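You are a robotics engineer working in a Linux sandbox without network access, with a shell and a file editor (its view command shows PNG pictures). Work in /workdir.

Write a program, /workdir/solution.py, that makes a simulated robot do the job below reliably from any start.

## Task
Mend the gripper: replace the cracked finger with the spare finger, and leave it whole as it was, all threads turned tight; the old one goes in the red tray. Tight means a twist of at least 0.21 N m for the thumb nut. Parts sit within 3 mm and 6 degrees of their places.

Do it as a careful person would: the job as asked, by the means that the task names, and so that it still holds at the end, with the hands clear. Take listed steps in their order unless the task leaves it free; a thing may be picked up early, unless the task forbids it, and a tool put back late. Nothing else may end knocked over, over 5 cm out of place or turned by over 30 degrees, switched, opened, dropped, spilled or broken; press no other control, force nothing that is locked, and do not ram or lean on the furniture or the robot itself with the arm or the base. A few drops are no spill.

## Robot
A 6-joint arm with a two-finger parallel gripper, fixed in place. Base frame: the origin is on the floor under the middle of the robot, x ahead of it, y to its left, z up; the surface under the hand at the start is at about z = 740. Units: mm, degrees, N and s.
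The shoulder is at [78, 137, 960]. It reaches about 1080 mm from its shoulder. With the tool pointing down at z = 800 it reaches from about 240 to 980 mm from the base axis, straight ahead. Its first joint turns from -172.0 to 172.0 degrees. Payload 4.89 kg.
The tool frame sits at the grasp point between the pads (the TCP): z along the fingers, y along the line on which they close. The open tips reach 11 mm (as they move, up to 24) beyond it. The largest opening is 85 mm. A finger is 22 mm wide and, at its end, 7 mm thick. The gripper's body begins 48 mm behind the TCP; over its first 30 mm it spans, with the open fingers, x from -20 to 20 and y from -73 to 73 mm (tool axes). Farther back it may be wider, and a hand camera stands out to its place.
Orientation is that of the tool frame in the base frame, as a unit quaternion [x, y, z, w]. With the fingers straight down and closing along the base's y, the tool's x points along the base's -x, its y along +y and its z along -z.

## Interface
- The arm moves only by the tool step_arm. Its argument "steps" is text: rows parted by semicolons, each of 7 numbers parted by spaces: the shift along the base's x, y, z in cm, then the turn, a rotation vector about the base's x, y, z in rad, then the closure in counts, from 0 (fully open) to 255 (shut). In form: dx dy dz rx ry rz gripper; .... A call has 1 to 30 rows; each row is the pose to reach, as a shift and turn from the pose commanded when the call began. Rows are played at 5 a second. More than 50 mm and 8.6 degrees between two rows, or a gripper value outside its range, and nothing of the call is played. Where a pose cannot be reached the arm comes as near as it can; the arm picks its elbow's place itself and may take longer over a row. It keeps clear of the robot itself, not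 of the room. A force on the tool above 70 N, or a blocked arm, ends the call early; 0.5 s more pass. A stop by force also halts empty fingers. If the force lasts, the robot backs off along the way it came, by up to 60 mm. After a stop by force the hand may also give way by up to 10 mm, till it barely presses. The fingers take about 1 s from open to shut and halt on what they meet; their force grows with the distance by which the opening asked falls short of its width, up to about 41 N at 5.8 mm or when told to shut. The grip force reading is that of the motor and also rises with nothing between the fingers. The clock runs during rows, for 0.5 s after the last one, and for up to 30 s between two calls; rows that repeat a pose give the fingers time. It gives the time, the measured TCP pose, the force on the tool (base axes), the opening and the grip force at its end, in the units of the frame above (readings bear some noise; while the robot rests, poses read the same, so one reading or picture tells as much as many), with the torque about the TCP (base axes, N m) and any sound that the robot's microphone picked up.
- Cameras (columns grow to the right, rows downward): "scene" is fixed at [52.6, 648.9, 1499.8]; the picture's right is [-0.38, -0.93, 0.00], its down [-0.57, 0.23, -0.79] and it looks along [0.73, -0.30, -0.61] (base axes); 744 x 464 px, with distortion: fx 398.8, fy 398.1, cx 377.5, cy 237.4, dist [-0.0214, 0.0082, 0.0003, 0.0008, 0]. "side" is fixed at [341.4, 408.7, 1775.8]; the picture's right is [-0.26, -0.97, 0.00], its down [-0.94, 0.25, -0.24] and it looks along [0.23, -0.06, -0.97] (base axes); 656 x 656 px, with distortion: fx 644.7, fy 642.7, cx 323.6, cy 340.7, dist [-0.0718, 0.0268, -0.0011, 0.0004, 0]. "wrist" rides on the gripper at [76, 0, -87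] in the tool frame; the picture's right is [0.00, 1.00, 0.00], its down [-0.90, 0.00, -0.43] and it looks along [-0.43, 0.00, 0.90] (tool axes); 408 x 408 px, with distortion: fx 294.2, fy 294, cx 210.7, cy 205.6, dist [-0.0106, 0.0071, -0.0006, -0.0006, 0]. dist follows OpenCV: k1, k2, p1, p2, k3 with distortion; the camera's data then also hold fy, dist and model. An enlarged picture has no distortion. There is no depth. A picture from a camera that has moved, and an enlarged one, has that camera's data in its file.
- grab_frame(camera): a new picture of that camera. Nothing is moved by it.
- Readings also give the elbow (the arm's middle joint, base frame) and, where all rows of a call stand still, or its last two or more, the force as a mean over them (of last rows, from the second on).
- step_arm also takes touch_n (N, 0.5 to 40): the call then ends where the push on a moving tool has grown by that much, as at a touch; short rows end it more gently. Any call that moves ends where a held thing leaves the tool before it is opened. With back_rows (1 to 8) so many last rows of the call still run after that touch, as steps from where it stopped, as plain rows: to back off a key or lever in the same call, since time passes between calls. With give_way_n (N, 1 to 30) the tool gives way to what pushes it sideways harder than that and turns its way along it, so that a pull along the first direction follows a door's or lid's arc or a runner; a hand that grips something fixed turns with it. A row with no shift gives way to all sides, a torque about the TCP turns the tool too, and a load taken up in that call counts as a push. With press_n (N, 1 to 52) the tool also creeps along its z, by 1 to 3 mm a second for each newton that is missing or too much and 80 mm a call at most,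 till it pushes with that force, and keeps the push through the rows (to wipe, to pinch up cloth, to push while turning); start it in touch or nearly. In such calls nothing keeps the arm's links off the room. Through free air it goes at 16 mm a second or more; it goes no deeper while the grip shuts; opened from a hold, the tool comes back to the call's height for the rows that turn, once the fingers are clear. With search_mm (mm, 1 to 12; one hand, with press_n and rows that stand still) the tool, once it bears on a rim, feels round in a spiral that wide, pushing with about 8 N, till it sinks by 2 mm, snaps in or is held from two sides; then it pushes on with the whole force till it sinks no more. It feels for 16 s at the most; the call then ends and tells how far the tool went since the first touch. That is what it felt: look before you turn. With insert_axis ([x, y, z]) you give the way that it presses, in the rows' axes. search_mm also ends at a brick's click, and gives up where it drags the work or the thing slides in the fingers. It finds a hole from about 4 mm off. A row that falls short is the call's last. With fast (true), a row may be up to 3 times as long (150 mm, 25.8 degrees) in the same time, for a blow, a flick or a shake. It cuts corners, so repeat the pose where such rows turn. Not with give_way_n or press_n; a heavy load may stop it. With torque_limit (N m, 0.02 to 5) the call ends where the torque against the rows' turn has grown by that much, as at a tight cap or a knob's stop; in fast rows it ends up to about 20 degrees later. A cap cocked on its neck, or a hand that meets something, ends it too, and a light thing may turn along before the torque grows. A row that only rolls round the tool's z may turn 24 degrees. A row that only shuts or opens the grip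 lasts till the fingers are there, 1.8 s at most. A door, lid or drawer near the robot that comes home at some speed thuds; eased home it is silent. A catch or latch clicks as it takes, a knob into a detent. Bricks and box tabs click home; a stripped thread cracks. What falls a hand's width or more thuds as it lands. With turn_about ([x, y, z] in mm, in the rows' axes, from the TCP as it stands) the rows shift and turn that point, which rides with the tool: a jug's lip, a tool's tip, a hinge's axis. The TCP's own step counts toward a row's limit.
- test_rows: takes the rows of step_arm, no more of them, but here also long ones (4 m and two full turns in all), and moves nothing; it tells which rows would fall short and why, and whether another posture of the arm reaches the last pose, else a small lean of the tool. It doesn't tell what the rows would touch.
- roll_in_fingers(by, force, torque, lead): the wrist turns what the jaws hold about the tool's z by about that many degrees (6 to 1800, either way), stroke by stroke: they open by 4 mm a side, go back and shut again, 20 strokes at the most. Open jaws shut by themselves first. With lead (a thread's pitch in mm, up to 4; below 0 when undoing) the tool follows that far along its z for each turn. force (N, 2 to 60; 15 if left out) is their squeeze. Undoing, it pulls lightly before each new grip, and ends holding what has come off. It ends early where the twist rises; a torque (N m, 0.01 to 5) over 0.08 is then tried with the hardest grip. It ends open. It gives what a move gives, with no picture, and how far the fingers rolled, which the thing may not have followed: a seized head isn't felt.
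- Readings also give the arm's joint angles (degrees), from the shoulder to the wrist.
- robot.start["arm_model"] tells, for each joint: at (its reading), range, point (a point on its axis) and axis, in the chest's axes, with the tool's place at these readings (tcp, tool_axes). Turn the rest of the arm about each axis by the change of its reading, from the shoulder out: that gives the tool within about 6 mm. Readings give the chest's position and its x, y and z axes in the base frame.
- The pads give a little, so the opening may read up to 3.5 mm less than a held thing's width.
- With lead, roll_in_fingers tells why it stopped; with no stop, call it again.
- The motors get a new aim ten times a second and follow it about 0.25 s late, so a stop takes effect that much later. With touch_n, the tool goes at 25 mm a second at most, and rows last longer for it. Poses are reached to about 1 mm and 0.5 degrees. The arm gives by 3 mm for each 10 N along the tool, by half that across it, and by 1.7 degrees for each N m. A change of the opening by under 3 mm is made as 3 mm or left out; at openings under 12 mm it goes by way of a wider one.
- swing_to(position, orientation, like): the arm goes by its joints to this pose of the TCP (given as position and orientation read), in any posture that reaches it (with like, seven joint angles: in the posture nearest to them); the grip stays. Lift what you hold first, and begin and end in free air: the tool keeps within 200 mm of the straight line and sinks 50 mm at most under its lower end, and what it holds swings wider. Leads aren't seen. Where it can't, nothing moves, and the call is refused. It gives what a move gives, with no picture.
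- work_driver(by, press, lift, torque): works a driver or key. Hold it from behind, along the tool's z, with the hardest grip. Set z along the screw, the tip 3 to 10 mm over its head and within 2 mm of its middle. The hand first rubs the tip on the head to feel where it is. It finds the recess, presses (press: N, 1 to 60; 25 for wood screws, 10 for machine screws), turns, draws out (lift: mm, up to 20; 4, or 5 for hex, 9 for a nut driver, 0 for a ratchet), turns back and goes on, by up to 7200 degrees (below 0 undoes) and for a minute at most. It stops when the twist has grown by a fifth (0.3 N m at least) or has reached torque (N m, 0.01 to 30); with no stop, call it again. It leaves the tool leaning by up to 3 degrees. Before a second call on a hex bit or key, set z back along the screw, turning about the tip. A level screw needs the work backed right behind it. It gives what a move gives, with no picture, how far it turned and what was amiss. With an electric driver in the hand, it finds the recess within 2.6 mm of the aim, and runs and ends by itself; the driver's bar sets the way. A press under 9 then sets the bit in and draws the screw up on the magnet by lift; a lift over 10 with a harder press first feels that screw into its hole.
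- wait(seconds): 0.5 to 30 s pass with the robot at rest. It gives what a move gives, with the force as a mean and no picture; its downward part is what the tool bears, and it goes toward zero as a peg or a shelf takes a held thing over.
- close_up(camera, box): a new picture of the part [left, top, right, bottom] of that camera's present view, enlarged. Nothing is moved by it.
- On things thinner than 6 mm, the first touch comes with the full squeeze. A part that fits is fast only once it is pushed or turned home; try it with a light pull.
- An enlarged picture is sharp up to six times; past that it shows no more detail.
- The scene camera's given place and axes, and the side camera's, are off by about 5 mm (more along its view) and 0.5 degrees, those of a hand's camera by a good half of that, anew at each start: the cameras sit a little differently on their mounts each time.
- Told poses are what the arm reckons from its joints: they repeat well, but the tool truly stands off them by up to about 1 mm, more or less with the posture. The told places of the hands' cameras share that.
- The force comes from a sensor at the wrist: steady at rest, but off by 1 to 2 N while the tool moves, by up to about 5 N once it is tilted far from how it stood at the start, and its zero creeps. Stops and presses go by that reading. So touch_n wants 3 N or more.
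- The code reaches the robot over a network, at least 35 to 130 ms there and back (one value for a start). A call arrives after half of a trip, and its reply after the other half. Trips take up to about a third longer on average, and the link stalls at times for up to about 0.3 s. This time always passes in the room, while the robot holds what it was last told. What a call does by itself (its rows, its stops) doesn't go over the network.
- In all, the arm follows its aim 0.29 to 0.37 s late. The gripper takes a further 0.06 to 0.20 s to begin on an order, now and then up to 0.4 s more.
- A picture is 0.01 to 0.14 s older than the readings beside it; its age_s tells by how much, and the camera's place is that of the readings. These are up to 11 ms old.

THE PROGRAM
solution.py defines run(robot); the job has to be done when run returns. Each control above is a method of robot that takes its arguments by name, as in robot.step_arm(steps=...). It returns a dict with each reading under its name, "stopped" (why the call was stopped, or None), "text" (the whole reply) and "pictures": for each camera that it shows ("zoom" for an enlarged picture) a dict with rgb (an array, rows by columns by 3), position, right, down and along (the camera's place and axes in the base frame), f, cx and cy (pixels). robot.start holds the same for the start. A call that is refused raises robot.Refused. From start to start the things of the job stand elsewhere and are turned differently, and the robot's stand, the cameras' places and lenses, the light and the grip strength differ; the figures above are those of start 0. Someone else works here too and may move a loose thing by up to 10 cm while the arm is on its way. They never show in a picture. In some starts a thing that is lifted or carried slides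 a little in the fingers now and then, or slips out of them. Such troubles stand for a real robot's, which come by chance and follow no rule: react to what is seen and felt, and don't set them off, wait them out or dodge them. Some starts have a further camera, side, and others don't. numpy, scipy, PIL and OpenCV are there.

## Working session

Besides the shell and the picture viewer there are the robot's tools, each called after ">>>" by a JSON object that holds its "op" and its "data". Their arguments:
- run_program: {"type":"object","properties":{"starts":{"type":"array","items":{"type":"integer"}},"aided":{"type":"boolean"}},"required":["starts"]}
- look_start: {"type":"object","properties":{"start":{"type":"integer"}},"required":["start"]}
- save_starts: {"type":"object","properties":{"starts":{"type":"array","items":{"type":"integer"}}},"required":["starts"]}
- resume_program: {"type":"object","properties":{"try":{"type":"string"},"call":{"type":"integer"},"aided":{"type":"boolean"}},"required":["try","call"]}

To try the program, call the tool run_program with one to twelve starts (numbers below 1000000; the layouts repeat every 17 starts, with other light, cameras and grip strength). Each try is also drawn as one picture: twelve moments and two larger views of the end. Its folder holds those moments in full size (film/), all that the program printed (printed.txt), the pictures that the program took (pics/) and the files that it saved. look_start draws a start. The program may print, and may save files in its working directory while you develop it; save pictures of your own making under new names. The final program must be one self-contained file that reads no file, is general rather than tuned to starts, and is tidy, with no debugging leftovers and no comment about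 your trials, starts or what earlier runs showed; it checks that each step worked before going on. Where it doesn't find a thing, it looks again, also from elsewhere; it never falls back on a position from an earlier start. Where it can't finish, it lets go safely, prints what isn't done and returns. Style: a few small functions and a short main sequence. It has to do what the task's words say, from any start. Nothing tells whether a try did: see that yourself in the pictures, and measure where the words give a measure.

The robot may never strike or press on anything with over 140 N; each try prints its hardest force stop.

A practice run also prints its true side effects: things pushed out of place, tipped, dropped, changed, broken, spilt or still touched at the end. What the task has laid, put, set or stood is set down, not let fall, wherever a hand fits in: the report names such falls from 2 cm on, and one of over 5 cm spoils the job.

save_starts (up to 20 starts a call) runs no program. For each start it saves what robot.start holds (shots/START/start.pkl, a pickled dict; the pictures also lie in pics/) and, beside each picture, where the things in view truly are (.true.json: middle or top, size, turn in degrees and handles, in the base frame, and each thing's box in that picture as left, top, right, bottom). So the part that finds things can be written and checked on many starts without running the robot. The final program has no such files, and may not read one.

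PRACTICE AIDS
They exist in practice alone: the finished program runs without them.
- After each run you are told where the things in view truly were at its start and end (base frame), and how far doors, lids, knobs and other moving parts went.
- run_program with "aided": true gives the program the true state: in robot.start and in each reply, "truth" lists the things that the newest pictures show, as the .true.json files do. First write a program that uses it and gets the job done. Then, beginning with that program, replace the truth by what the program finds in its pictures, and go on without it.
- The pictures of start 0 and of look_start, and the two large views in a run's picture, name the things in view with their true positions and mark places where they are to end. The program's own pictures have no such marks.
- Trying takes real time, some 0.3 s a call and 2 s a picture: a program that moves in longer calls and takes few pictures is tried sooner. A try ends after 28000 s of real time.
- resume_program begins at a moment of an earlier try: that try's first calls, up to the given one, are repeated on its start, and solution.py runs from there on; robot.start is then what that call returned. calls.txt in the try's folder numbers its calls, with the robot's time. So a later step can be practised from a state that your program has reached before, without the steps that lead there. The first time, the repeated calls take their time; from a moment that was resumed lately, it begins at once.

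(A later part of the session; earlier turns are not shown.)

```bash
cd /workdir && cat src/a_geometry.py src/b_vision.py
```

```text
"""Mend the gripper on the bench: swap its cracked finger for the spare one.

Poses are 4 x 4 matrices, in mm and degrees. Once the gripper's rail is found they are all
given in its frame: origin on the table under its middle, x along it, y away from the robot.
"""
from collections import namedtuple
from contextlib import suppress
from functools import cached_property, lru_cache
from itertools import pairwise, product

import cv2
import numpy as np
from numpy.linalg import inv, norm
from scipy.ndimage import gaussian_filter, label, maximum_filter1d
from scipy.spatial import ConvexHull
from scipy.spatial.transform import Rotation

TABLE = 740                       # height of the table in the base frame
TABLE_COLOUR = (165, 148, 113)    # its colour in a well balanced picture
SLOTS = (-130, -65, 0, 65, 130)   # the fingers' places along the rail
STUDS = (-178, 178)               # the nuts' places along the rail
FINGER_SEAT, PLATE_SEAT, NUT_SEAT, TRAY_FLOOR = 52, 62, 66, 4
THREAD = 7.8                      # a nut's travel on its stud
CLEAR = 150                       # at this height the empty hand passes over all the parts
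LOW, MARGIN = 28, 12              # a carried part's least height, and its least distance from things
LANE = -70                        # long moves run along this line, in front of the rail
GAPE = 13                         # the jaws open this much wider than the part
NUT_HOLD = 27                     # the TCP's height over the base of a nut that it turns
UPRIGHT = 20                      # a part that leans more than this has fallen over
SWING = 56                        # the hand may turn this far either way beside a finger
LEAD = 1.25 * 2 * SWING / 360     # a nut's travel in one such stroke
TIGHT = 0.36                      # N m, the twist that the nuts are given
DOWN = np.diag([-1.0, 1.0, -1.0, 1.0])


class Trouble(Exception):
    """A step can't be completed."""


class Setback(Trouble):
    """A step went wrong, but can be tried again."""


# ---------------------------------------------------------------- geometry

def frame(shift=(0, 0, 0), turn=(0, 0, 0)):
    pose = np.eye(4)
    pose[:3, :3] = Rotation.from_rotvec(turn, degrees=True).as_matrix()
    pose[:3, 3] = shift
    return pose


def at(x=0, y=0, z=0, yaw=0):
    return frame((x, y, z), (0, 0, yaw))


def pitched(angle):
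    return frame(turn=(0, angle, 0))


def turn_of(pose):
    return Rotation.from_matrix(pose[:3, :3]).as_rotvec(degrees=True)


def yaw_of(pose):
    return np.degrees(np.arctan2(pose[1, 0], pose[0, 0]))


def tilt_of(pose):
    return np.degrees(np.arccos(np.clip(pose[2, 2], -1, 1)))


def wrap(angle):
    return (angle + 180) % 360 - 180


def apply(pose, points):
    return np.asarray(points, float) @ pose[:3, :3].T + pose[:3, 3]


def unit(vectors):
    return vectors / np.maximum(norm(vectors, axis=-1, keepdims=True), 1e-9)


def box(xs, ys, zs):
    return list(product(xs, ys, zs))


def disc(radius, zs, x=0):
    angles = np.linspace(0, 2 * np.pi, 40, endpoint=False)
    return [(x + radius * np.cos(a), radius * np.sin(a), z) for a in angles for z in zs]


class Body:
    """A union of convex solids, each given by the planes of its faces."""

    def __init__(self, planes=()):
        self.planes = list(planes)

    def __add__(self, other):
        return Body(self.planes + other.planes)

    def placed(self, pose):
        return Body(planes @ inv(pose) for planes in self.planes)

    def distance(self, points):
        """About how far each point lies outside the body; below zero inside."""
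        return np.min([(points @ p[:, :3].T + p[:, 3]).max(-1) for p in self.planes], axis=0)

    def hides(self, eye, points, limit=0.995):
        """Whether the body meets the line of sight to each point, before that share of the way."""
        hidden = np.zeros(points.shape[:-1], bool)
        for planes in self.planes:
            slope = (points - eye) @ planes[:, :3].T + 1e-9
            share = -(planes[:, :3] @ eye + planes[:, 3]) / slope
            enter = np.where(slope < 0, share, 0).max(-1)
            hidden |= enter < np.where(slope > 0, share, limit).min(-1).clip(max=limit)
        return hidden


class Shape(Body):
    """A body that is given by the corners of its solids, with points along its edges."""

    def __init__(self, solids, spacing=1.5):
        super().__init__()
        edges = []
        for corners in map(np.array, solids):
            hull = ConvexHull(corners)
            self.planes.append(np.unique(hull.equations.round(6), axis=0))
            normals = hull.equations[:, :3]
            for (face, corner), other in np.ndenumerate(hull.neighbors):
                if other > face and normals[face] @ normals[other] < 0.9999:
                    a, b = corners[np.delete(hull.simplices[face], corner)]
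                    count = max(1, round(norm(b - a) / spacing))
                    edges += [(a + (b - a) * (k + 0.5) / count, unit(b - a), normals[face], normals[other])
                              for k in range(count)]
        edges = np.array(edges).transpose(1, 0, 2)
        points, _, left, right = edges
        seam = np.minimum(self.distance(points + 0.05 * left - 0.02 * right),
                          self.distance(points + 0.05 * right - 0.02 * left)) < 0
        self.points, self.tangents, self.left, self.right = edges[:, ~seam]

    def bottom(self, pose):
        return apply(pose, self.points)[:, 2].min()

    def edges(self, eye, creases):
        """Points on the outline as seen from the eye, and the way outward at each."""
        sight = self.points - eye
        outward = unit(np.cross(self.tangents, sight))
        outward *= np.where((outward * (self.left + self.right)).sum(1) < 0, -1, 1)[:, None]
        seen = ((sight * self.left).sum(1) > 0) != ((sight * self.right).sum(1) > 0)
        seen[seen] = ~self.hides(eye, (self.points + 0.3 * outward)[seen], np.inf)
        if creases:
            seen |= ((self.left * self.right).sum(1) < 0.5) & ~self.hides(eye, self.points)
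        return self.points[seen], outward[seen]


def nut_solids(x=0):
    """The knob, the collar, and the bore as a core that just stands out, so that its rims count as edges."""
    return [disc(14.78, (6, 18), x), disc(9, (0, 7), x), disc(4.3, (-0.05, 18.05), x)]


def finger_solids():
    horns = [box((2.5 * s, 17 * s), (-7, 7), (33,)) + box((9.5 * s, 17 * s), (-7, 7), (50,))
             + box((12 * s, 13.6 * s), (-3.9, 3.9), (56,)) for s in (-1, 1)]
    return [box((-21, 21), (-13, 13), (0, 9.7)), box((-17, 17), (-7, 7), (9.7, 33))] + horns


def plate_solids():
    holes = sorted([(x, 4.7, 4.7) for x in STUDS] + [(x, 18.5, 8.6) for x in SLOTS])
    ends = [-200] + [x + s * length for x, length, _ in holes for s in (-1, 1)] + [200]
    bars = [box(span, (-21, 21), (0, 4)) for span in zip(ends[::2], ends[1::2])]
    sides = [box((x - length, x + length), (s * width, s * 21), (0, 4))
             for x, length, width in holes for s in (-1, 1)]
    return bars + sides + [box((-149, 149), (21 * s, 23.85 * s), (0, 14)) for s in (-1, 1)]


def rail_solids():
    return [box((-200, 200), (-22, 22), (36, PLATE_SEAT - 1)), *(box((x - 4, x + 4), (-4, 4), (36, 81)) for x in STUDS)]


def tray_solids():
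    return [wall for s in (-1, 1) for wall in (box((-65, 65), (52 * s, 55 * s), (0, 20)),
                                               box((62 * s, 65 * s), (-55, 55), (0, 20)))]


def tip_length(opening):
    """How far the finger tips stand out beyond the TCP at that opening."""
    return np.sqrt(57.15 ** 2 - (opening / 2 - 6.2) ** 2) - 33.15


@lru_cache(maxsize=None)
def hand_shape(opening):
    half, tip = opening / 2, tip_length(opening)
    pads = [box((-11, 11), (s * half, s * (half + 7)), (tip, tip - 10)) for s in (-1, 1)]
    links = [pad[1::2] + box((-19, 19), (s * half, s * (half + 33)), (-48,)) for s, pad in zip((-1, 1), pads)]
    palm, camera = box((-20, 20), (-half - 33, half + 33), (-48, -78)), box((20, 105), (-25, 25), (-68, -130))
    return Shape([*pads, *links, palm, camera], 5)


BOTH_NUTS = Shape(nut_solids(STUDS[0]) + nut_solids(STUDS[1]))
LEAFLET = Shape([box((-240, 240), (85, 400), (0,)) + box((-240, 240), (200, 400), (270,))], 100)


# ---------------------------------------------------------------- seeing

def contrast(a, b):
    return (a - b) / (a + b + 30)


def ramp(values, low, high):
    return np.clip((values - low) / (high - low), 0, 1)


def blue(r, g, b):
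    return ramp(contrast(b, r), 0.2, 0.34)


def brass(r, g, b):
    return ramp(contrast(g, b), 0.15, 0.25) * ramp(contrast(r, g), -0.08, 0)


def red(r, g, b):
    return ramp(contrast(r, g), 0.22, 0.34) * ramp(contrast(g, b), 0.3, 0.2)


def green(r, g, b):
    return ramp(contrast(g, r), 0.1, 0.2) * ramp(contrast(g, b), 0, 0.1)


def grey(r, g, b):
    return ramp(contrast(g, b), 0.075, 0.045) * ramp(contrast(b, r), 0.3, 0.2) * ramp(abs(contrast(r, g)), 0.25, 0.17)


def dark(r, g, b):
    return grey(r, g, b) * ramp(r, 110, 80)


def bare(r, g, b):
    r0, g0, b0 = TABLE_COLOUR
    tint = np.hypot(contrast(r, g) - contrast(r0, g0), contrast(g, b) - contrast(g0, b0))
    return (tint < 0.05) & (abs(contrast(g, g0)) < 0.22)


# middle: the height at which the part is gripped; slides: how far beside that it can be gripped, too;
# rests: the pitch and spin of each way in which it can lie
Part = namedtuple("Part", "name shape tone middle slides rests", defaults=(None, 0, (), ()))
NUTS = [Part(f"{side} thumb nut", Shape(nut_solids()), brass, 12, (-6, 0, 6), ((0, 0), (46, 0), (90, 0), (180, 0)))
        for side in ("left", "right")]
PLATE = Part("keeper plate", Shape(plate_solids(), 3), dark, 7, SLOTS, ((0, 0), (180, 0)))
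SPARE = Part("spare finger", Shape(finger_solids()), blue, 27, (-12, 0, 12),
             ((0, 0), (20, 0), (25, 90), (96, 0), (98, 90)))
CRACKED = SPARE._replace(name="cracked finger", tone=grey)
RED_TRAY = Part("red tray", Shape(tray_solids(), 100), red)
GREEN_TRAY = RED_TRAY._replace(name="green tray", tone=green)
STAND = [Part("rail", Shape(rail_solids(), 100), grey), Part("hub", Shape([disc(50, (0, 36))], 100), brass),
         Part("foot", Shape([box((-90, 90), (-60, 60), (0, 10))], 100))]

GRID = np.dstack(np.meshgrid(np.arange(-480, 481, 2.0), np.arange(-400, 281, 2.0), [0.0]))


def camera_of(picture):
    """The camera's pose in the base frame, as told with its picture."""
    return np.vstack([np.array([picture[key] for key in ("right", "down", "along", "position")]).T, (0, 0, 0, 1)])


def sample(image, pixels):
    return cv2.remap(image, pixels.astype(np.float32), None, cv2.INTER_LINEAR, borderMode=cv2.BORDER_REPLICATE)


class View:
    """A picture, the pose of the camera that took it, what blocks its sight, and what looks like the thing sought."""

    def __init__(self, picture, camera, gain=1, blockers=Body(), lookalikes=Body()):
        self.focal = np.array([picture["f"], picture.get("fy", picture["f"])])
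        self.centre = np.array([picture["cx"], picture["cy"]])
        self.distortion = picture.get("dist", (0, 0))[:2]
        self.image = cv2.GaussianBlur((picture["rgb"] * gain).astype(np.float32), (0, 0), 0.7)
        self.camera, self.blockers, self.lookalikes = camera, blockers, lookalikes

    def project(self, local):
        """Pixels of points that are given in the camera's frame."""
        flat = local[..., :2] / np.maximum(local[..., 2:], 1)
        square = np.minimum((flat ** 2).sum(-1, keepdims=True), 2)
        return flat * (1 + square * (self.distortion[0] + square * self.distortion[1])) * self.focal + self.centre

    def pixels(self, points):
        return self.project(apply(inv(self.camera), points))

    def tone(self, tone, pixels):
        return tone(*np.moveaxis(sample(self.image, pixels), -1, 0))

    def covers(self, pixels):
        return ((pixels > 2) & (pixels < np.array(self.image.shape[1::-1]) - 3)).all(-1)

    def shows(self, points):
        """Whether each point lies within the picture and not behind a blocker."""
        shown = self.covers(self.pixels(points))
        shown[shown] = ~self.blockers.hides(self.camera[:3, 3], points[shown])
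        return shown

    def mask(self, tone, grid):
        """Which points of the grid fall on that tone in the picture."""
        pixels = self.pixels(grid).reshape(len(grid), -1, 2)
        return (self.covers(pixels) & (self.tone(tone, pixels) > 0.5)).reshape(grid.shape[:-1])

    def outline(self, shape, pose, creases):
        """The points on the shape's edges that show, their pixels, and the edge's normal at each."""
        points, outward = shape.edges(apply(inv(pose), self.camera[:3, 3]), creases)
        shown = self.shows(apply(pose, points))
        pixels = self.pixels(apply(pose, points[shown]))
        return points[shown], pixels, unit(self.pixels(apply(pose, (points + 0.1 * outward)[shown])) - pixels)

    @cached_property
    def grain(self):
        """The direction of the edges round each pixel, as a vector at twice their angle."""
        down, right = np.gradient(np.log(self.image + 10), axis=(0, 1))
        doubled = ((right + 1j * down) ** 2).sum(2)
        doubled = gaussian_filter(doubled / (abs(doubled) + 4e-4), 4)
        return np.dstack([doubled.real, doubled.imag])

    def support(self, shape, pose, shifts):
        """For each shift of the pose, how well the shape's edges run with the grain."""
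        points, _, normals = (values[::2] for values in self.outline(shape, pose, True))
        if not len(points):
            return np.zeros(len(shifts))
        grain = sample(self.grain, self.pixels(apply(pose, points) + shifts[:, None])) @ (1, -1j)
        return (grain @ (normals @ (1, 1j)) ** 2).real / np.sqrt(len(points))

    def match(self, shape, tone, pose, reach, creases=False):
        """The shape's edge points, the image edge found across each, its normal, and whether it is distinct."""
        points, pixels, normals = self.outline(shape, pose, creases)
        if not len(points):
            return points, pixels, normals, np.zeros(0, bool)
        steps = np.arange(-reach - 4, reach + 5)
        lines = pixels[:, None] + normals[:, None] * steps[:, None]
        colours, tones = sample(self.image, lines), self.tone(tone, lines)
        slope = norm(colours[:, 4:-2] - colours[:, 2:-4], axis=2)
        appeal = slope if creases else np.sqrt(slope) * (0.3 + np.clip(tones[:, :-6] - tones[:, 6:], 0, 1))
        peaks = (slope[:, 1:-1] >= slope[:, :-2]) & (slope[:, 1:-1] >= slope[:, 2:]) & (slope[:, 1:-1] > 8)
        peak = (appeal[:, 1:-1] * peaks).argmax(1) + 1
        before, best, after = (slope[np.arange(len(peak)), peak + k] for k in (-1, 0, 1))
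        between = np.clip(0.5 * (before - after) / np.minimum(before - 2 * best + after, -1e-6), -1, 1)
        return points, pixels + normals * (steps[peak + 3] + between)[:, None], normals, peaks.any(1)

    def agreement(self, shape, tone, pose):
        """The share of the shape's outline and creases that lie on edges of the picture; four sides count alike."""
        shares = []
        for reach, creases in ((5, False), (3, True)):
            points, found, normals, distinct = self.match(shape, tone, pose, reach, creases)
            close = distinct & (norm(self.pixels(apply(pose, points)) - found, axis=1) < 1.5)
            sides = 2 * (abs(normals[:, 0]) > abs(normals[:, 1])) + (normals.sum(1) > 0)
            weights = 1 / np.bincount(sides, None, 4).clip(min=12)[sides]
            shares.append(weights @ close / max(weights.sum(), 3))
        return np.mean(shares)


def fit(shape, tone, pose, views, slack, camera_slack=(0,) * 6, reaches=(16, 11, 7, 5, 3, 2)):
    """Shift and turn the pose, and the camera on its mount, till the shape's edges lie on those seen.

    The slacks give the errors to be expected: three shifts and three turns each.
    """
    scale, change = np.r_[slack, camera_slack], np.zeros(12)
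    free = np.eye(12)[scale > 0]

    def poses(change):
        shift, turn, camera_shift, camera_turn = (change * scale).reshape(4, 3)
        return pose @ frame(shift, turn), frame(camera_shift, camera_turn)

    def misses(change):
        moved, mount = poses(change)
        return np.concatenate([((view.project(apply(inv(view.camera @ mount) @ moved, points[good])) - found[good])
                                * normals[good]).sum(1) for view, (points, found, normals, good) in zip(views, matches)])

    for reach in reaches:
        moved, mount = poses(change)
        matches = [view.match(shape, tone, view.camera @ inv(view.camera @ mount) @ moved, reach, reach < 4)
                   for view in views]
        for softness in (reach / 2, reach / 3, reach / 4):
            miss = misses(change)
            slopes = np.array([misses(change + 1e-3 * axis) - miss for axis in free]) / 1e-3
            weighted = slopes / (1 + (miss / softness) ** 2)
            change = change - np.linalg.solve(weighted @ slopes.T + 8 * np.eye(len(free)),
                                              weighted @ miss + 8 * free @ change) @ free
    return poses(change)


def best_fit(part, guesses, views, slack=(8, 8, 8, 8, 8, 10)):
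    """The pose of the part that agrees best with the views, or None if none agrees well."""
    best, most = None, 0.47
    for guess, reaches in product(guesses, ((4, 3, 2), (24, 16, 11, 7, 5, 3, 2))):
        pose, _ = fit(part.shape, part.tone, guess, views, slack, reaches=reaches)
        agreement = np.mean([view.agreement(part.shape, part.tone, pose) for view in views])
        if agreement > most:
            best, most = pose, agreement + 0.015
    return best


def patches(grid, mask, least):
    """The points of each connected patch of the mask that has more than so many."""
    labels, _ = label(mask)
    return [grid[labels == k] for k, count in enumerate(np.bincount(labels.ravel())) if k and count > least]


def bounds(points):
    """A level frame along the smallest rectangle round the points, and that rectangle's length and width."""
    middle, (length, width), yaw = cv2.minAreaRect(points[:, :2].astype(np.float32))
    return at(*middle, points[:, 2].mean(), yaw + 90 * (width > length)), max(length, width), min(length, width)


def clumps(part, views, place):
    """Frames of the clumps round that place that could be the part: two views show its tone there, none denies it."""
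    grid = np.moveaxis(np.mgrid[-260:261:4, -260:261:4, -40:150:4], 0, -1) + (*place[:2], 0.0)
    toned = np.array([view.mask(part.tone, grid) for view in views])
    solid = toned.sum(0) > 1
    points, toned = grid[solid], toned[:, solid]
    shown = np.array([view.shows(points) for view in views])
    alike = np.array([view.lookalikes.hides(view.camera[:3, 3], points, np.inf) for view in views])
    solid[solid] = ((toned & shown & ~alike).sum(0) > 1) & (toned | ~shown).all(0)
    size = np.ptp(part.shape.points[:, 0])
    return [middle for middle, length, _ in map(bounds, patches(grid, solid, 50)) if size / 2 < length < size + 90]


def guesses_for(part, middle, views):
    """For each way in which the part can lie near that middle, the poses that best explain the edges in the views."""
    tries = [at(x) for x in range(-50, 51, 25)] if part is PLATE else [at(yaw=yaw) for yaw in range(0, 360, 12)]
    shifts = np.array(box(range(-14, 15, 2), range(-14, 15, 2), (-6, 0, 6)))
    for pitch, spin in part.rests:
        poses = [middle @ one @ pitched(pitch) @ at(z=-part.middle, yaw=spin) for one in tries]
        poses = [at(z=max(-part.shape.bottom(pose), 0)) @ pose for pose in poses]
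        support = np.array([sum(view.support(part.shape, pose, shifts) for view in views) for pose in poses])
        for best in np.argsort(-support.max(1))[:4]:
            yield at(*shifts[support[best].argmax()]) @ poses[best]


def spot_rail(view, robot_place):
    """How well a row of four blue fingers and one other between two nuts shows, its pose, and that other's place."""
    mask = blue(*np.moveaxis(view.image, -1, 0)) > 0.5
    _, _, stats, middles = cv2.connectedComponentsWithStats(mask.astype(np.uint8))
    middles = middles[1:][np.argsort(-stats[1:, cv2.CC_STAT_AREA])[:25]]
    if not len(middles):
        return 0, None, None
    rays = np.c_[(middles - view.centre) / view.focal, np.ones(len(middles))] @ view.camera[:3, :3].T
    level = FINGER_SEAT + 30
    seeds = view.camera[:3, 3] + rays * (level - view.camera[2, 3]) / rays[:, 2:]
    poses = [at(x, y, 0, yaw) @ at(-slot) for x, y, _ in seeds for yaw in range(0, 180, 2) for slot in SLOTS]

    def share(tone, places, half):
        patches = np.array([box((x - half, x, x + half), (-5, 0, 5), (level,)) for x in places])
        points = np.einsum("nij,mj->nmi", np.array(poses)[:, :3], np.c_[patches.reshape(-1, 3), np.ones(9 * len(places))])
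        return (view.tone(tone, view.pixels(points)) * view.shows(points)).reshape(len(poses), -1, 9).mean(2)

    fingers, gaps, nuts = share(blue, SLOTS, 12), share(blue, np.add(SLOTS[1:], -32.5), 7), share(brass, STUDS, 8)
    scores = fingers.sum(1) - 2 * fingers.min(1) - gaps.sum(1) + 0.5 * nuts.sum(1)
    best = scores.argmax()
    pose, slot = poses[best], SLOTS[fingers[best].argmin()]
    if pose[:2, 1] @ (pose[:2, 3] - robot_place[:2]) < 0:
        pose, slot = pose @ at(yaw=180), -slot
    return scores[best], pose, slot
```

```bash
cd /workdir && cat src/c_hand.py src/d_job.py
```

```text
# ---------------------------------------------------------------- moving

class Hand:
    """The robot's hand: where it is, what it holds, what stands round it, how it moves and what it sees."""

    def __init__(self, robot):
        self.robot, self.reading = robot, robot.start
        self.origin = at(z=TABLE)
        self.mount = inv(self.origin @ self.pose) @ camera_of(robot.start["pictures"]["wrist"])
        self.shoulder = np.add(robot.start["chest position"], robot.start["arm_model"]["point"][0]) - (0, 0, TABLE)
        self.aim, self.opening = self.pose, 85
        self.gain = 1                       # the white balance of the wrist camera
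        self.places = {}                    # the pose of each thing that is known to stand upright
        self.seats, self.parking = {}, {}   # where each part belongs, and where it can be put down
        self.last_place = np.zeros(3)       # where the search for a lost part begins
        self.attempt = 0                    # how often the present step has gone wrong
        self.missed = []                    # the tool's poses in the grips that have just failed
        self.part = self.held = None        # the part last gripped, and its pose in the tool's frame

    @property
    def pose(self):
        turn = Rotation.from_quat(self.reading["orientation"]).as_rotvec(degrees=True)
        return inv(self.origin) @ frame(self.reading["position"], turn)

    @property
    def twist(self):
        return self.reading["moment"][2]

    @property
    def holding(self):
        return self.reading["gripper_width"] > self.opening + 4

    @property
    def facing(self):
        """The yaw along the rail that leaves the wrist most freedom."""
        return 180 * int(self.posture(at(z=100) @ DOWN)[0] > 90)

    def surroundings(self, but=None, tone=None):
        """The body of all known things but one, or of those among them that have that tone."""
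        return sum((thing.shape.placed(pose) for thing, pose in self.places.items()
                    if thing != but and tone in (None, thing.tone)), Body())

    def work_in(self, pose):
        """Give all poses from now on in the frame of this one."""
        self.origin = self.origin @ pose
        self.aim, self.shoulder = inv(pose) @ self.aim, apply(inv(pose), self.shoulder)

    def posture(self, pose):
        """The arm's heading, the last joint's angle and the arm's stretch with the tool at that pose."""
        wrist = apply(pose, (0, 0, -242)) - self.shoulder
        heading = np.degrees(np.arctan2(wrist[1], wrist[0]) - np.arcsin(127 / max(norm(wrist[:2]), 127)))
        side = at(yaw=heading)[:3, 1]
        stretch = norm(wrist - 127 * side - 100 * unit(np.cross(pose[:3, 2], side)))
        return heading, wrap(heading - yaw_of(pose @ DOWN)), stretch

    def within_reach(self, pose):
        """The pose, leaning outward as far as the arm needs to get there."""
        pose = pose.copy()
        for _ in range(30):
            heading, _, stretch = self.posture(pose)
            if stretch < 806:
                break
            pose[:3, :3] = frame(turn=-at(yaw=heading)[:3, 1])[:3, :3] @ pose[:3, :3]
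        return pose

    def path(self, start, end, step, turn_step):
        """Even steps from start to end, turning the way that the last joint allows."""
        (heading0, roll0, _), (heading1, roll1, _) = self.posture(start), self.posture(end)
        spin = wrap(heading1 - heading0) - (roll1 - roll0)
        lean, shift = turn_of(at(yaw=-spin) @ end @ inv(start)), end[:3, 3] - start[:3, 3]
        if norm(shift[:2]) + norm(lean) > 0.05 or abs(shift[2]) > 2 or tilt_of(start @ DOWN) > 1:
            turn_step = min(turn_step, 8)
        count = int(max(norm(shift) / step, (abs(spin) + norm(lean)) / turn_step)) + 1
        poses = [at(yaw=spin * k / count) @ frame(turn=lean * k / count) @ start for k in range(1, count + 1)]
        for k, pose in enumerate(poses, 1):
            pose[:3, 3] = start[:3, 3] + shift * k / count
        return poses

    def row(self, pose, opening):
        axes = self.origin[:3, :3]
        shift = axes @ (pose[:3, 3] - self.aim[:3, 3]) / 10
        turn = np.radians(axes @ turn_of(pose @ inv(self.aim)))
        return " ".join(f"{value:.5f}" for value in (*shift, *turn)) + f" {np.clip((86 - opening) / 0.337, 0, 255):.0f}"

    def move(self, *stops, step=36, turn_step=23, **limits):
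        """Go through the stops, each a pose or an opening. Returns False if something ended the move early."""
        rows, pose, opening = [], self.aim, self.opening
        for stop in stops:
            if np.ndim(stop):
                rows += [(between, opening) for between in self.path(pose, stop, step, turn_step)]
            else:
                rows.append((pose, stop))
            pose, opening = rows[-1]
        while rows:
            call = []
            while rows and len(call) < 30 and norm(turn_of(rows[0][0] @ inv(self.aim))) < 155:
                call.append(rows.pop(0))
            self.reading = self.robot.step_arm(steps="; ".join(self.row(*row) for row in call), **limits)
            self.aim, self.opening = call[-1]
            miss = inv(self.aim) @ self.pose
            if self.reading["stopped"] or norm(miss[:3, 3]) > 10 or norm(turn_of(miss)) > 6:
                self.aim = self.pose
                return False
        return True

    def swing(self, goal):
        """Go a long way, high above the table, into the arm's usual posture."""
        self.move(at(z=max(goal[2, 3] - self.aim[2, 3], 0)) @ self.aim)
        goal = self.within_reach(goal)
        heading, roll, _ = self.posture(goal)
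        told = self.origin @ goal
        with suppress(self.robot.Refused):
            self.reading = self.robot.swing_to(position=told[:3, 3].tolist(), like=[heading, 0, 0, 100, 100, 90, roll],
                                               orientation=Rotation.from_matrix(told[:3, :3]).as_quat().tolist())
            self.aim = self.pose
        self.move(goal)

    def align(self, goal):
        """Go to the goal in free air, and take out what the arm misses it by."""
        for _ in range(2):
            self.aim = self.pose
            self.move(goal, goal, step=15, turn_step=5)
            miss = inv(goal) @ self.pose
            if norm(miss[:3, 3]) < 0.3 and norm(turn_of(miss)) < 0.15:
                break

    def route(self, goal):
        """The corners of a way to the goal that keeps in front of the rail and the leaflet."""
        lane = [at(y=min(LANE - pose[1, 3], 0)) @ pose for pose in (self.aim, goal)]
        return [self.aim, *lane, goal] if abs(goal[0, 3] - self.aim[0, 3]) > 60 else [self.aim, goal]

    def travel(self, goal):
        """Take the empty hand to the goal, above all the parts. Returns whether it got there."""
        corners = [self.aim, *(at(z=max(CLEAR - pose[2, 3], 0)) @ pose for pose in self.route(goal)), goal, goal, goal]
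        return self.move(*(self.within_reach(pose) for leg in pairwise(corners) for pose in self.path(*leg, 35, 22)))

    def carry(self, goal, margin=MARGIN):
        """Take the held part gently to over its goal, no higher than it needs to clear what is on the way."""
        load = apply(self.held, self.part.shape.points[::5])
        points, things = np.vstack([load, hand_shape(self.reading["gripper_width"]).points]), self.surroundings()

        def least_height(pose):
            lifts = LOW - apply(pose, load)[:, 2].min() + np.arange(0, 150, 3)
            room = things.distance(apply(pose, points) + lifts[:, None, None] * (0, 0, 1)).min(1)
            return pose[2, 3] + max(lifts[room < margin] + 3, default=lifts[0])

        corners = self.route(self.within_reach(goal @ inv(self.held)))
        poses = [self.aim] + [pose for leg in pairwise(corners) for pose in self.path(*leg, 15.9, 7.9)]
        heights = maximum_filter1d([least_height(pose) for pose in poses], 3)
        stops = [self.within_reach(at(z=height - pose[2, 3]) @ pose) for pose, height in zip(poses, heights)]
        if not (self.move(*stops, step=17) and self.holding):
            raise Setback(f"the {self.part.name} did not get to its place")

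    def look(self, part=None, point=None, radius=55):
        """The wrist camera's view, enlarged round the point if one is given.

        With a part given, what the other things hide of it is left out.
        """
        if point is None:
            picture = self.robot.grab_frame(camera="wrist")["pictures"]["wrist"]
        else:
            lens = self.robot.start["pictures"]["wrist"]
            local = apply(inv(self.pose @ self.mount), point)
            size = lens["rgb"].shape[0]
            half = int(np.clip(lens["f"] * radius / local[2], size / 12, size / 2))
            middle = np.array([lens["cx"], lens["cy"]]) + lens["f"] * local[:2] / local[2]
            column, row = (int(value) for value in np.clip(middle, half, size - half))
            picture = self.robot.close_up(camera="wrist", box=[column - half, row - half, column + half, row + half])
            picture = picture["pictures"]["zoom"]
        jaws = Body(hand_shape(self.reading["gripper_width"]).planes[:-1]).placed(self.pose)
        if part is None:
            return View(picture, self.pose @ self.mount, self.gain, jaws)
        return View(picture, self.pose @ self.mount, self.gain, jaws + self.surroundings(part) + LEAFLET,
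                    self.surroundings(part, part.tone))


# ---------------------------------------------------------------- finding the way round the bench

def above(pose, height):
    """The tool pointing down at that height over a pose, closing along its y."""
    return pose @ at(z=height) @ DOWN


def find_rail(hand):
    """Find the rail, work in its frame from now on, and return the cracked finger's place along it."""
    def as_told(picture):
        return View(picture, inv(hand.origin) @ camera_of(picture))

    views = [as_told(picture) for picture in hand.robot.start["pictures"].values()]
    for bearing in (0, 40, -40, 80, -80, 120, -120, None):
        score, rail, slot = max((spot_rail(view, hand.shoulder) for view in views), key=lambda found: found[0])
        for _ in range(2):
            if score > 2.8:
                hand.swing(above(rail @ at(0, -50, 0, 90), 350))
                view = hand.look()
                score, rail, slot = spot_rail(view, hand.shoulder)
                if score > 4.1:
                    hand.work_in(rail)
                    return slot
        if bearing is not None:
            hand.swing(above(at(yaw=bearing) @ at(560), 350))
            views = [hand.look(), as_told(hand.robot.grab_frame(camera="scene")["pictures"]["scene"])]
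    raise Trouble("the gripper's rail was not found")


def calibrate(hand):
    """Look at both nuts from several sides to fix the rail's frame and the camera's seat on the hand."""
    views, rail, mount = [hand.look()], np.eye(4), np.eye(4)
    rail, _ = fit(BOTH_NUTS, brass, at(z=NUT_SEAT), views, (5, 5, 0, 0, 0, 2), reaches=(10, 7, 5, 3))
    for stud, yaw, height in ((1, 90, 140), (1, 0, 85), (1, 180, 85), (0, 180, 85), (0, 0, 85), (0, 90, 140)):
        nut = rail @ at(STUDS[stud], yaw=yaw)
        hand.travel(above(nut, height))
        views.append(hand.look(point=apply(nut, (0, 0, 12))))
        rail, mount = fit(BOTH_NUTS, brass, rail, views, (4, 4, 0, 0, 0, 1), (2, 2, 2, 0.3, 0.3, 0.3))
    for view in views:
        view.camera = view.camera @ mount
    if np.median([view.agreement(BOTH_NUTS, brass, rail) for view in views]) < 0.6:
        raise Trouble("the thumb nuts could not be measured")
    hand.mount = hand.mount @ mount
    hand.work_in(rail @ at(z=-NUT_SEAT))


def close_look(hand, part, point):
    return hand.look(part, None if part is PLATE else point)


def look_round(hand, part, place, wide=False):
    """Views of a place from three sides."""
    views = []
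    for yaw in (180 - hand.facing, 90, hand.facing):
        if wide:
            hand.travel(above(at(place[0], np.clip(place[1], -220, 50), 0, yaw) @ at(-60), 270))
        else:
            hand.travel(above(at(place[0], np.clip(place[1], -330, 50), 0, yaw), CLEAR))
        views.append(hand.look(part) if wide else close_look(hand, part, place))
    return views


def survey(hand, part, place):
    """Wide views of the table round that place. The trays that they show are noted."""
    hand.move(85)
    views = look_round(hand, part, place, wide=True)
    for tray in (RED_TRAY, GREEN_TRAY):
        mask = np.any([view.mask(tray.tone, GRID) & view.mask(tray.tone, GRID + (0, 0, 20)) for view in views], axis=0)
        for patch in patches(GRID, cv2.morphologyEx(mask.astype(np.uint8), cv2.MORPH_CLOSE, np.ones((25, 25))), 2000):
            pose, length, width = bounds(patch)
            if abs(length - 130) < 12 and abs(width - 110) < 12:
                hand.places[tray] = pose
    return views


def vantages(near):
    """Places from which to search the table, the nearest first."""
    places = [(x, y) for x in (-270, 0, 270) for y in (0, -220)]
    return [near[:2]] + sorted(places, key=lambda place: norm(np.subtract(place, near[:2])))


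def balance_white(hand):
    hand.travel(above(at(0, -230, 0, 90), 270))
    view = hand.look()
    front = GRID[view.shows(GRID) & (GRID[..., 1] < LANE)]
    hand.gain = TABLE_COLOUR / np.median(sample(view.image, view.pixels(front[None, ::7]))[0], axis=0)


def find_parking(hand):
    """Choose a free place on the table for each part."""
    views = survey(hand, None, (0, -200))
    taken = (GRID[..., 1] > LANE) | ~np.any([view.mask(bare, GRID) for view in views], axis=0)
    plate = np.any([view.mask(dark, GRID) for view in views], axis=0) & (GRID[..., 1] < LANE) & (GRID[..., 1] > -350)
    for part, size, wish in ((PLATE, (450, 100), (0, -260)), (SPARE, (130, 90), (0, -150)),
                             (NUTS[0], (80, 80), (-110, -165)), (NUTS[1], (80, 80), (110, -165))):
        blocked = cv2.medianBlur((taken & ~plate if part is PLATE else taken).astype(np.uint8), 5)
        clutter = cv2.boxFilter(blocked, cv2.CV_32F, (size[0] // 2, size[1] // 2), normalize=False)
        place = GRID.reshape(-1, 3)[np.argmin(2 * clutter + norm(GRID[..., :2] - wish, axis=2))]
        taken |= (abs(GRID - place)[..., :2] < np.divide(size, 2) - 15).all(-1)
        hand.parking[part] = at(*place, hand.facing)
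    hand.parking.update({finger: hand.parking[SPARE] for finger in hand.seats if finger.shape is SPARE.shape})


# ---------------------------------------------------------------- finding the parts

def middle_of(part, pose):
    return apply(pose, (0, 0, part.middle))


def on_rail(pose):
    return pose[2, 3] > FINGER_SEAT - 5


def search(hand, part, near):
    """Look all over the table and the rail for a part, however it lies."""
    for place in vantages(near):
        found = clumps(part, survey(hand, part, place), place)
        for clump in sorted(found, key=lambda clump: norm(clump[:3, 3] - near)):
            views = look_round(hand, part, clump[:3, 3])
< truncated lines 298-356 >
...- strain(hand, tool)
                - norm(pose[:2, 3] - tray[:2, 3]) / 5 - tilt_of(tool @ DOWN) / 2)

    return max((tray @ at(x, y, TRAY_FLOOR, yaw) for x in range(-32, 33, 8) for y in range(-24, 25, 8)
                for yaw in range(0, 360, 30)), key=merit)


def stands(part, pose):
    return tilt_of(pose) < (90 if part is PLATE else UPRIGHT)


def stance_of(hand, part, pose):
    """The frame from which grips are reckoned. The top of a fallen nut or finger points against its x."""
    if stands(part, pose) or part is PLATE:
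        return pose @ at(z=part.middle) @ pitched(0 if stands(part, pose) else 180)
    yaw = np.degrees(np.arctan2(-pose[1, 2], -pose[0, 2])) if tilt_of(pose) < 160 else hand.facing
    return at(*middle_of(part, pose), yaw)


def off_the_floor(tool, width, floor):
    return at(z=max(floor + 3 - hand_shape(width).bottom(tool), 0)) @ tool


def width_within(part, pose, tool, limits):
    """The part's width along the tool's y, within those limits of the tool's x, y and z."""
    x, y, z = apply(inv(tool) @ pose, part.shape.points).T
    y = y[(abs(x) < limits[0]) & (abs(y) < limits[1]) & (z < limits[2])]
    return round(np.ptp(y)) if len(y) else 0


def grip_on(part, pose, spot, span=40, rise=0):
    """The tool's pose to grip what lies within that span of the spot, along its y, and the width between the pads."""
    tool = above(spot, 11)
    width = width_within(part, pose, tool, (11, span, 23))
    return at(z=rise) @ off_the_floor(tool, width, part.shape.bottom(pose)), width


def grips(hand, part, pose):
    """The ways to grip the part, each with what counts against it."""
    stance, level = stance_of(hand, part, pose), stands(part, pose) or part is PLATE
    spins = range(0, 360, 30 if part in NUTS and not 30 < tilt_of(pose) < 150 else 90)
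    leans, sides, rises = (0, -30, 30, -50, 50), [(0, 40)], (0, 4, 8, 13)
    if part is PLATE:       # it can also be taken by a flange alone, or by the bar beside a window
        flange, span = (22.4, 1.5) if stands(part, pose) else (16.2, 7.7)
        spins, sides, rises = (0, 180), sides + [(flange, span), (-flange, span)], (0, 4)
    for spin, lean, slide, (side, span), rise in product(spins, leans, part.slides, sides, rises):
        turned = stance @ at(yaw=spin)
        tool, width = grip_on(part, pose, turned @ at(slide, side) @ pitched(lean), span, rise)
        firm = width_within(part, pose, tool, (7, span, tip_length(width) - 4)) > width - 6
        missed = any(norm(tool - other) < 12 and norm(turn_of(inv(tool) @ other)) < 25 for other in hand.missed)
        if firm and not missed:
            plain = not (slide or side or rise) and ((spin, lean) == (0, -30) if not level
                                                     else not lean and (part in NUTS or spin % 180 == 0))
            cost = abs(lean) / 10 + abs(slide) / max(part.slides) * 4 + abs(side) / 4 + rise / 2 - 10 * plain
            yield cost + strain(hand, tool), Grip(tool, width, turned if level else stance, plain)


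def choose_grip(hand, part, pose):
    """The simplest grip that leaves the hand room to come down and close, or else the one that leaves it most."""
    def room(grip):
        wide = np.vstack([apply(grip.tool @ at(z=-back), hand_shape(grip.width + GAPE).points) for back in (0, 22, 45)])
        shut = apply(grip.tool, hand_shape(grip.width + 2).points)
        return min(room_for(hand, part, np.vstack([wide, shut])), part.shape.placed(pose).distance(wide).min() + 2)

    choices = [grip for cost, grip in sorted(grips(hand, part, pose), key=lambda rated: rated[0]) if cost < np.inf]
    return next((grip for grip in choices if room(grip) > 3.5), None) or max(choices, key=room)


# ---------------------------------------------------------------- handling the parts

def grasp(hand, part, pose, tool, width):
    """Come down over the part at that pose and close on it."""
    hover = tool @ at(z=-45)
    high = hand.within_reach(at(z=max(CLEAR - hover[2, 3], 0)) @ hover)
    hand.move(width + GAPE)
    if hand.travel(high):
        hand.align(high)
        hand.move(hand.within_reach(hover), hand.within_reach(tool), step=6, touch_n=8)
    if norm(hand.pose[:3, 3] - tool[:3, 3]) < 3:
        hand.move(width - 10, hand.aim)
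        if -3.7 < hand.reading["gripper_width"] - width < 2.3:
            hand.part, hand.held, hand.missed = part, inv(hand.aim) @ pose, []
            return
    hand.missed.append(tool)
    hand.move(width + GAPE, hand.aim, hand.aim @ at(z=-45), step=15)
    raise Setback(f"the {part.name} could not be gripped")


def release(hand):
    hand.move(hand.reading["gripper_width"] + GAPE + 3, hand.aim, at(z=45) @ hand.aim, step=15)


def lower(hand, goal, force):
    """Lower the held part toward the goal till it touches. Returns how far short it stops."""
    tool = hand.within_reach(goal @ inv(hand.held))
    hand.align(at(z=hand.aim[2, 3] - tool[2, 3]) @ tool)
    if hand.holding:
        hand.move(at(z=-8) @ tool, step=2.5, touch_n=force)
    if not hand.holding:
        raise Setback(f"the {hand.part.name} slipped out of the fingers")
    return hand.pose[2, 3] - tool[2, 3]


def set_down(hand, goal, margin=MARGIN):
    hand.carry(goal, margin)
    lower(hand, goal, 5)
    release(hand)
    if tilt_of(goal) < UPRIGHT:
        hand.places[hand.part] = goal


def turn_over(hand, pose):
    """Turn the parked plate over by one end. Once the other is back on the table, it pivots between the pads."""
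    place = hand.parking[PLATE] @ at(yaw=180 * hand.attempt)       # the arm may reach only one of the ends
    spot = place @ at(186, 0, 12)
    tool, width = grip_on(PLATE, pose, spot @ pitched(45))
    grasp(hand, PLATE, pose, tool, width)
    stops = []
    for angle in range(1, 179, 3):
        motion = place @ at(np.interp(angle, (0, 105), (-200, 200))) @ pitched(-angle) @ at(200) @ inv(place)
        motion = at(z=np.interp(angle, (0, 20, 90, 105), (0, 8, 8, 0)) - PLATE.shape.bottom(motion @ pose)) @ motion
        stops.append(motion @ spot @ pitched(np.interp(angle, (105, 180), (0, 135))) @ inv(spot) @ tool)
    if not hand.move(*stops):
        raise Setback("the keeper plate could not be turned over")
    release(hand)


def turn_up(hand, part, pose, grip):
    """Bring a fallen or hemmed-in part to a free place; with a plain grip, turn it by up to a quarter toward upright."""
    def laid(turn):
        goal = hand.parking[PLATE if part is PLATE else SPARE] @ pitched(turn) @ inv(grip.stance) @ pose
        return at(z=-part.shape.bottom(goal)) @ goal

    goal = laid(min(tilt_of(pose), 90) if grip.plain and part is not PLATE else 0)
    grasp(hand, part, pose, pose @ inv(goal) @ off_the_floor(goal @ inv(pose) @ grip.tool, grip.width, 0), grip.width)
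    x, y, z = middle_of(part, pose)
    if abs(x) < 225 and abs(y) < 45 and z < 36:
        hand.move(at(0, np.copysign(55, y) - y, 3) @ hand.aim, step=8)      # out from under the rail
    hand.carry(laid(0))
    set_down(hand, goal)
    hand.places.pop(part, None)
    hand.last_place = goal[:3, 3]
    if part is PLATE and not stands(part, goal):
        turn_over(hand, goal)


def slide_of(hand):
    """How far the held part is seen to have slid in the fingers."""
    part, tool = hand.part, hand.pose
    guesses = [tool @ at(x, 0, z) @ hand.held for x, z in ((0, 0), (0, 3), (0, 6), (0, 9), (0, 12), (-7, 0), (7, 0))]
    pose = best_fit(part, guesses, [close_look(hand, part, middle_of(part, guesses[0]))], (2.5, 0.6, 2.5, 0.5, 0.5, 0.5))
    if pose is None:
        raise Setback(f"the {part.name} has shifted in the fingers")
    slide = (inv(tool) @ pose - hand.held)[:3, 3]
    return slide * (abs(slide) > (3, 3, 1.5))


def insert(hand, seat, force):
    """Put the held part into a seat that fits it closely."""
    for offset in ((0, 0), (1.2, 0), (-1.2, 0), (0, 1), (0, -1)):
        hand.carry(seat)
        hand.held = at(*slide_of(hand)) @ hand.held
        if lower(hand, seat @ at(*offset), force) < 3.5:
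            return
    raise Setback(f"the {hand.part.name} does not go into its place")


def is_seated(hand, part):
    hand.places.pop(part, None)
    seat = hand.seats[part]
    pose = best_fit(part, [seat], look_round(hand, part, middle_of(part, seat)))
    if pose is None:
        return False
    hand.places[part], miss = pose, inv(seat) @ pose
    return norm(miss[:2, 3]) < 2.6 and miss[2, 3] < 2 and norm(turn_of(miss)) < 5


# ---------------------------------------------------------------- the threads

def regrip(hand, axis, angle):
    """The stops to let go of the nut, turn the hand to that angle about its axis and grip again."""
    here = yaw_of(inv(axis) @ hand.aim @ DOWN)
    return 40, above(axis @ at(yaw=here), 0), *[above(axis @ at(yaw=angle), 0)] * 2, 19


def unscrew(hand, nut, pose):
    """Turn the nut at that pose off its stud and end up holding it."""
    grasp(hand, nut, pose, above(pose, NUT_HOLD), 29)
    for stroke in range(32):
        axis = pose @ at(z=NUT_HOLD + min(stroke * LEAD, NUT_SEAT + THREAD - pose[2, 3]))
        end = above(axis @ at(yaw=SWING), LEAD)
        whole = hand.move(*regrip(hand, axis, -SWING), end, at(z=3) @ end)
        if whole and not hand.holding:
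            raise Setback(f"the {nut.name} slipped out of the fingers")
        if hand.pose[2, 3] > end[2, 3] + 2 and hand.move(at(z=15) @ end, step=4, touch_n=8) and hand.holding:
            return
    release(hand)
    raise Trouble(f"the {nut.name} does not come off")


def tighten(hand, axis):
    """Turn the nut on by one stroke at most, in small steps. Returns whether that made it tight."""
    hand.move(40, hand.aim)
    slack = hand.twist
    hand.move(*regrip(hand, axis, SWING))
    for angle in range(SWING - 4, -SWING, -4):
        hand.move(*[above(axis @ at(yaw=angle), 0)] * 2)
        if hand.twist > slack + TIGHT:
            return True
    return False


def run_down(hand, seat):
    """Run the held nut, which rests on the stud's tip, down its thread. Returns whether it got tight."""
    hand.move(seat @ at(z=THREAD - 1, yaw=-SWING) @ inv(hand.held), turn_step=8)
    for stroke in range(32):
        axis = seat @ at(z=NUT_HOLD + max(THREAD - stroke * LEAD, 0))
        hand.move(*regrip(hand, axis, SWING))
        if not hand.holding:
            return False
        free = hand.move(above(axis @ at(yaw=-SWING), -1), turn_step=23 if stroke < 15 else 8, torque_limit=0.12)
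        if not free and tighten(hand, axis):
            return True
    return False


# ---------------------------------------------------------------- the steps of the job

def get_ready(hand):
    """Find the gripper, the spare finger and room to work."""
    slot = find_rail(hand)
    calibrate(hand)
    hand.places = {nut: at(x, 0, NUT_SEAT, hand.facing) for nut, x in zip(NUTS, STUDS)}
    for number, x in enumerate(SLOTS, 1):
        finger = CRACKED if x == slot else SPARE._replace(name=f"finger no. {number}")
        hand.places[finger] = at(x, 0, FINGER_SEAT, hand.facing)
    hand.places[PLATE] = at(0, 0, PLATE_SEAT, hand.facing)
    hand.seats = {**hand.places, SPARE: hand.places[CRACKED]}
    hand.places.update(dict.fromkeys(STAND, at()))
    balance_white(hand)
    find_parking(hand)
    hand.places[SPARE] = search(hand, SPARE, np.array([270, 0, 0]))


def fetch(hand, part):
    """Find a part, stand it up if it has fallen over, and take it; by another grip after each miss."""
    for _ in range(7):
        pose = locate(hand, part)
        for stud in STUDS * (part in NUTS):
            if norm(pose[:3, 3] - (stud, 0, NUT_SEAT + THREAD / 2)) < 7:
                return unscrew(hand, part, at(stud, 0, pose[2, 3], hand.facing))
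        grip = choose_grip(hand, part, pose)
        if grip.plain and stands(part, pose):
            grasp(hand, part, grip.stance @ at(z=-part.middle), grip.tool, grip.width)
            if part is not PLATE or on_rail(pose) or not slide_of(hand)[0]:
                return
            raise Setback("the keeper plate is not gripped at its middle")
        turn_up(hand, part, pose, grip)
    raise Trouble(f"the {part.name} does not stand up")


def take_off(hand, part):
    """Take a nut or the plate off the rail and put it down on the table."""
    fetch(hand, part)
    set_down(hand, hand.parking[part])


def discard(hand, part):
    """Put the cracked finger into the red tray."""
    if is_in_tray(hand, part):
        return
    goal = tray_place(hand, hand.places[RED_TRAY])
    fetch(hand, part)
    insert(hand, goal, 5)
    release(hand)
    hand.places[part] = goal
    if not is_in_tray(hand, part):
        raise Setback(f"the {part.name} is not in the red tray")


def put_on(hand, part):
    """Put a finger or the plate into its seat on the rail."""
    fetch(hand, part)
    insert(hand, hand.seats[part], 9)
    release(hand)
    if not is_seated(hand, part):
        raise Setback(f"the {part.name} does not sit in its place")


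def refit(hand, plate):
    """See that all five fingers sit in the rail, and put the plate back over them."""
    if plate not in hand.places or on_rail(hand.places[plate]):
        take_off(hand, plate)
    for finger in hand.seats:
        if finger.tone is blue and not is_seated(hand, finger):
            put_on(hand, finger)
    put_on(hand, plate)


def screw_on(hand, nut):
    """Put a nut on its stud and turn it tight."""
    fetch(hand, nut)
    insert(hand, hand.seats[nut] @ at(z=THREAD), 5)
    tight = run_down(hand, hand.seats[nut])
    release(hand)
    if not (is_seated(hand, nut) and tight):
        raise Setback(f"the {nut.name} is not tight on its seat")


def put_down(hand):
    if hand.holding:
        set_down(hand, hand.parking[hand.part], 3 * MARGIN)      # it may hang askew


def insist(hand, step, part):
    """Do a step. After a setback, put down what is held and try again."""
    for hand.attempt in range(7):
        try:
            if hand.attempt:
                put_down(hand)
                find_parking(hand)
            return step(hand, part)
        except Setback as setback:
            print(f"Setback: {setback}.")
            hand.last_place = hand.pose[:3, 3]
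    raise Trouble("it went wrong too often")


def run(robot):
    hand = Hand(robot)
    steps = [(take_off, NUTS[0]), (take_off, NUTS[1]), (take_off, PLATE), (discard, CRACKED),
             (put_on, SPARE), (refit, PLATE), (screw_on, NUTS[0]), (screw_on, NUTS[1])]
    try:
        get_ready(hand)
        while steps:
            insist(hand, *steps[0])
            del steps[0]
        print("The gripper is mended.")
    except (Trouble, robot.Refused) as trouble:
        undone = ", ".join(f"{step.__name__.replace('_', ' ')} the {part.name}" for step, part in steps)
        print(f"Stopped: {trouble}. Not done: {undone}.")
    with suppress(Trouble, robot.Refused):
        put_down(hand)
        hand.move(hand.within_reach(at(z=max(250 - hand.aim[2, 3], 0)) @ hand.aim))
```

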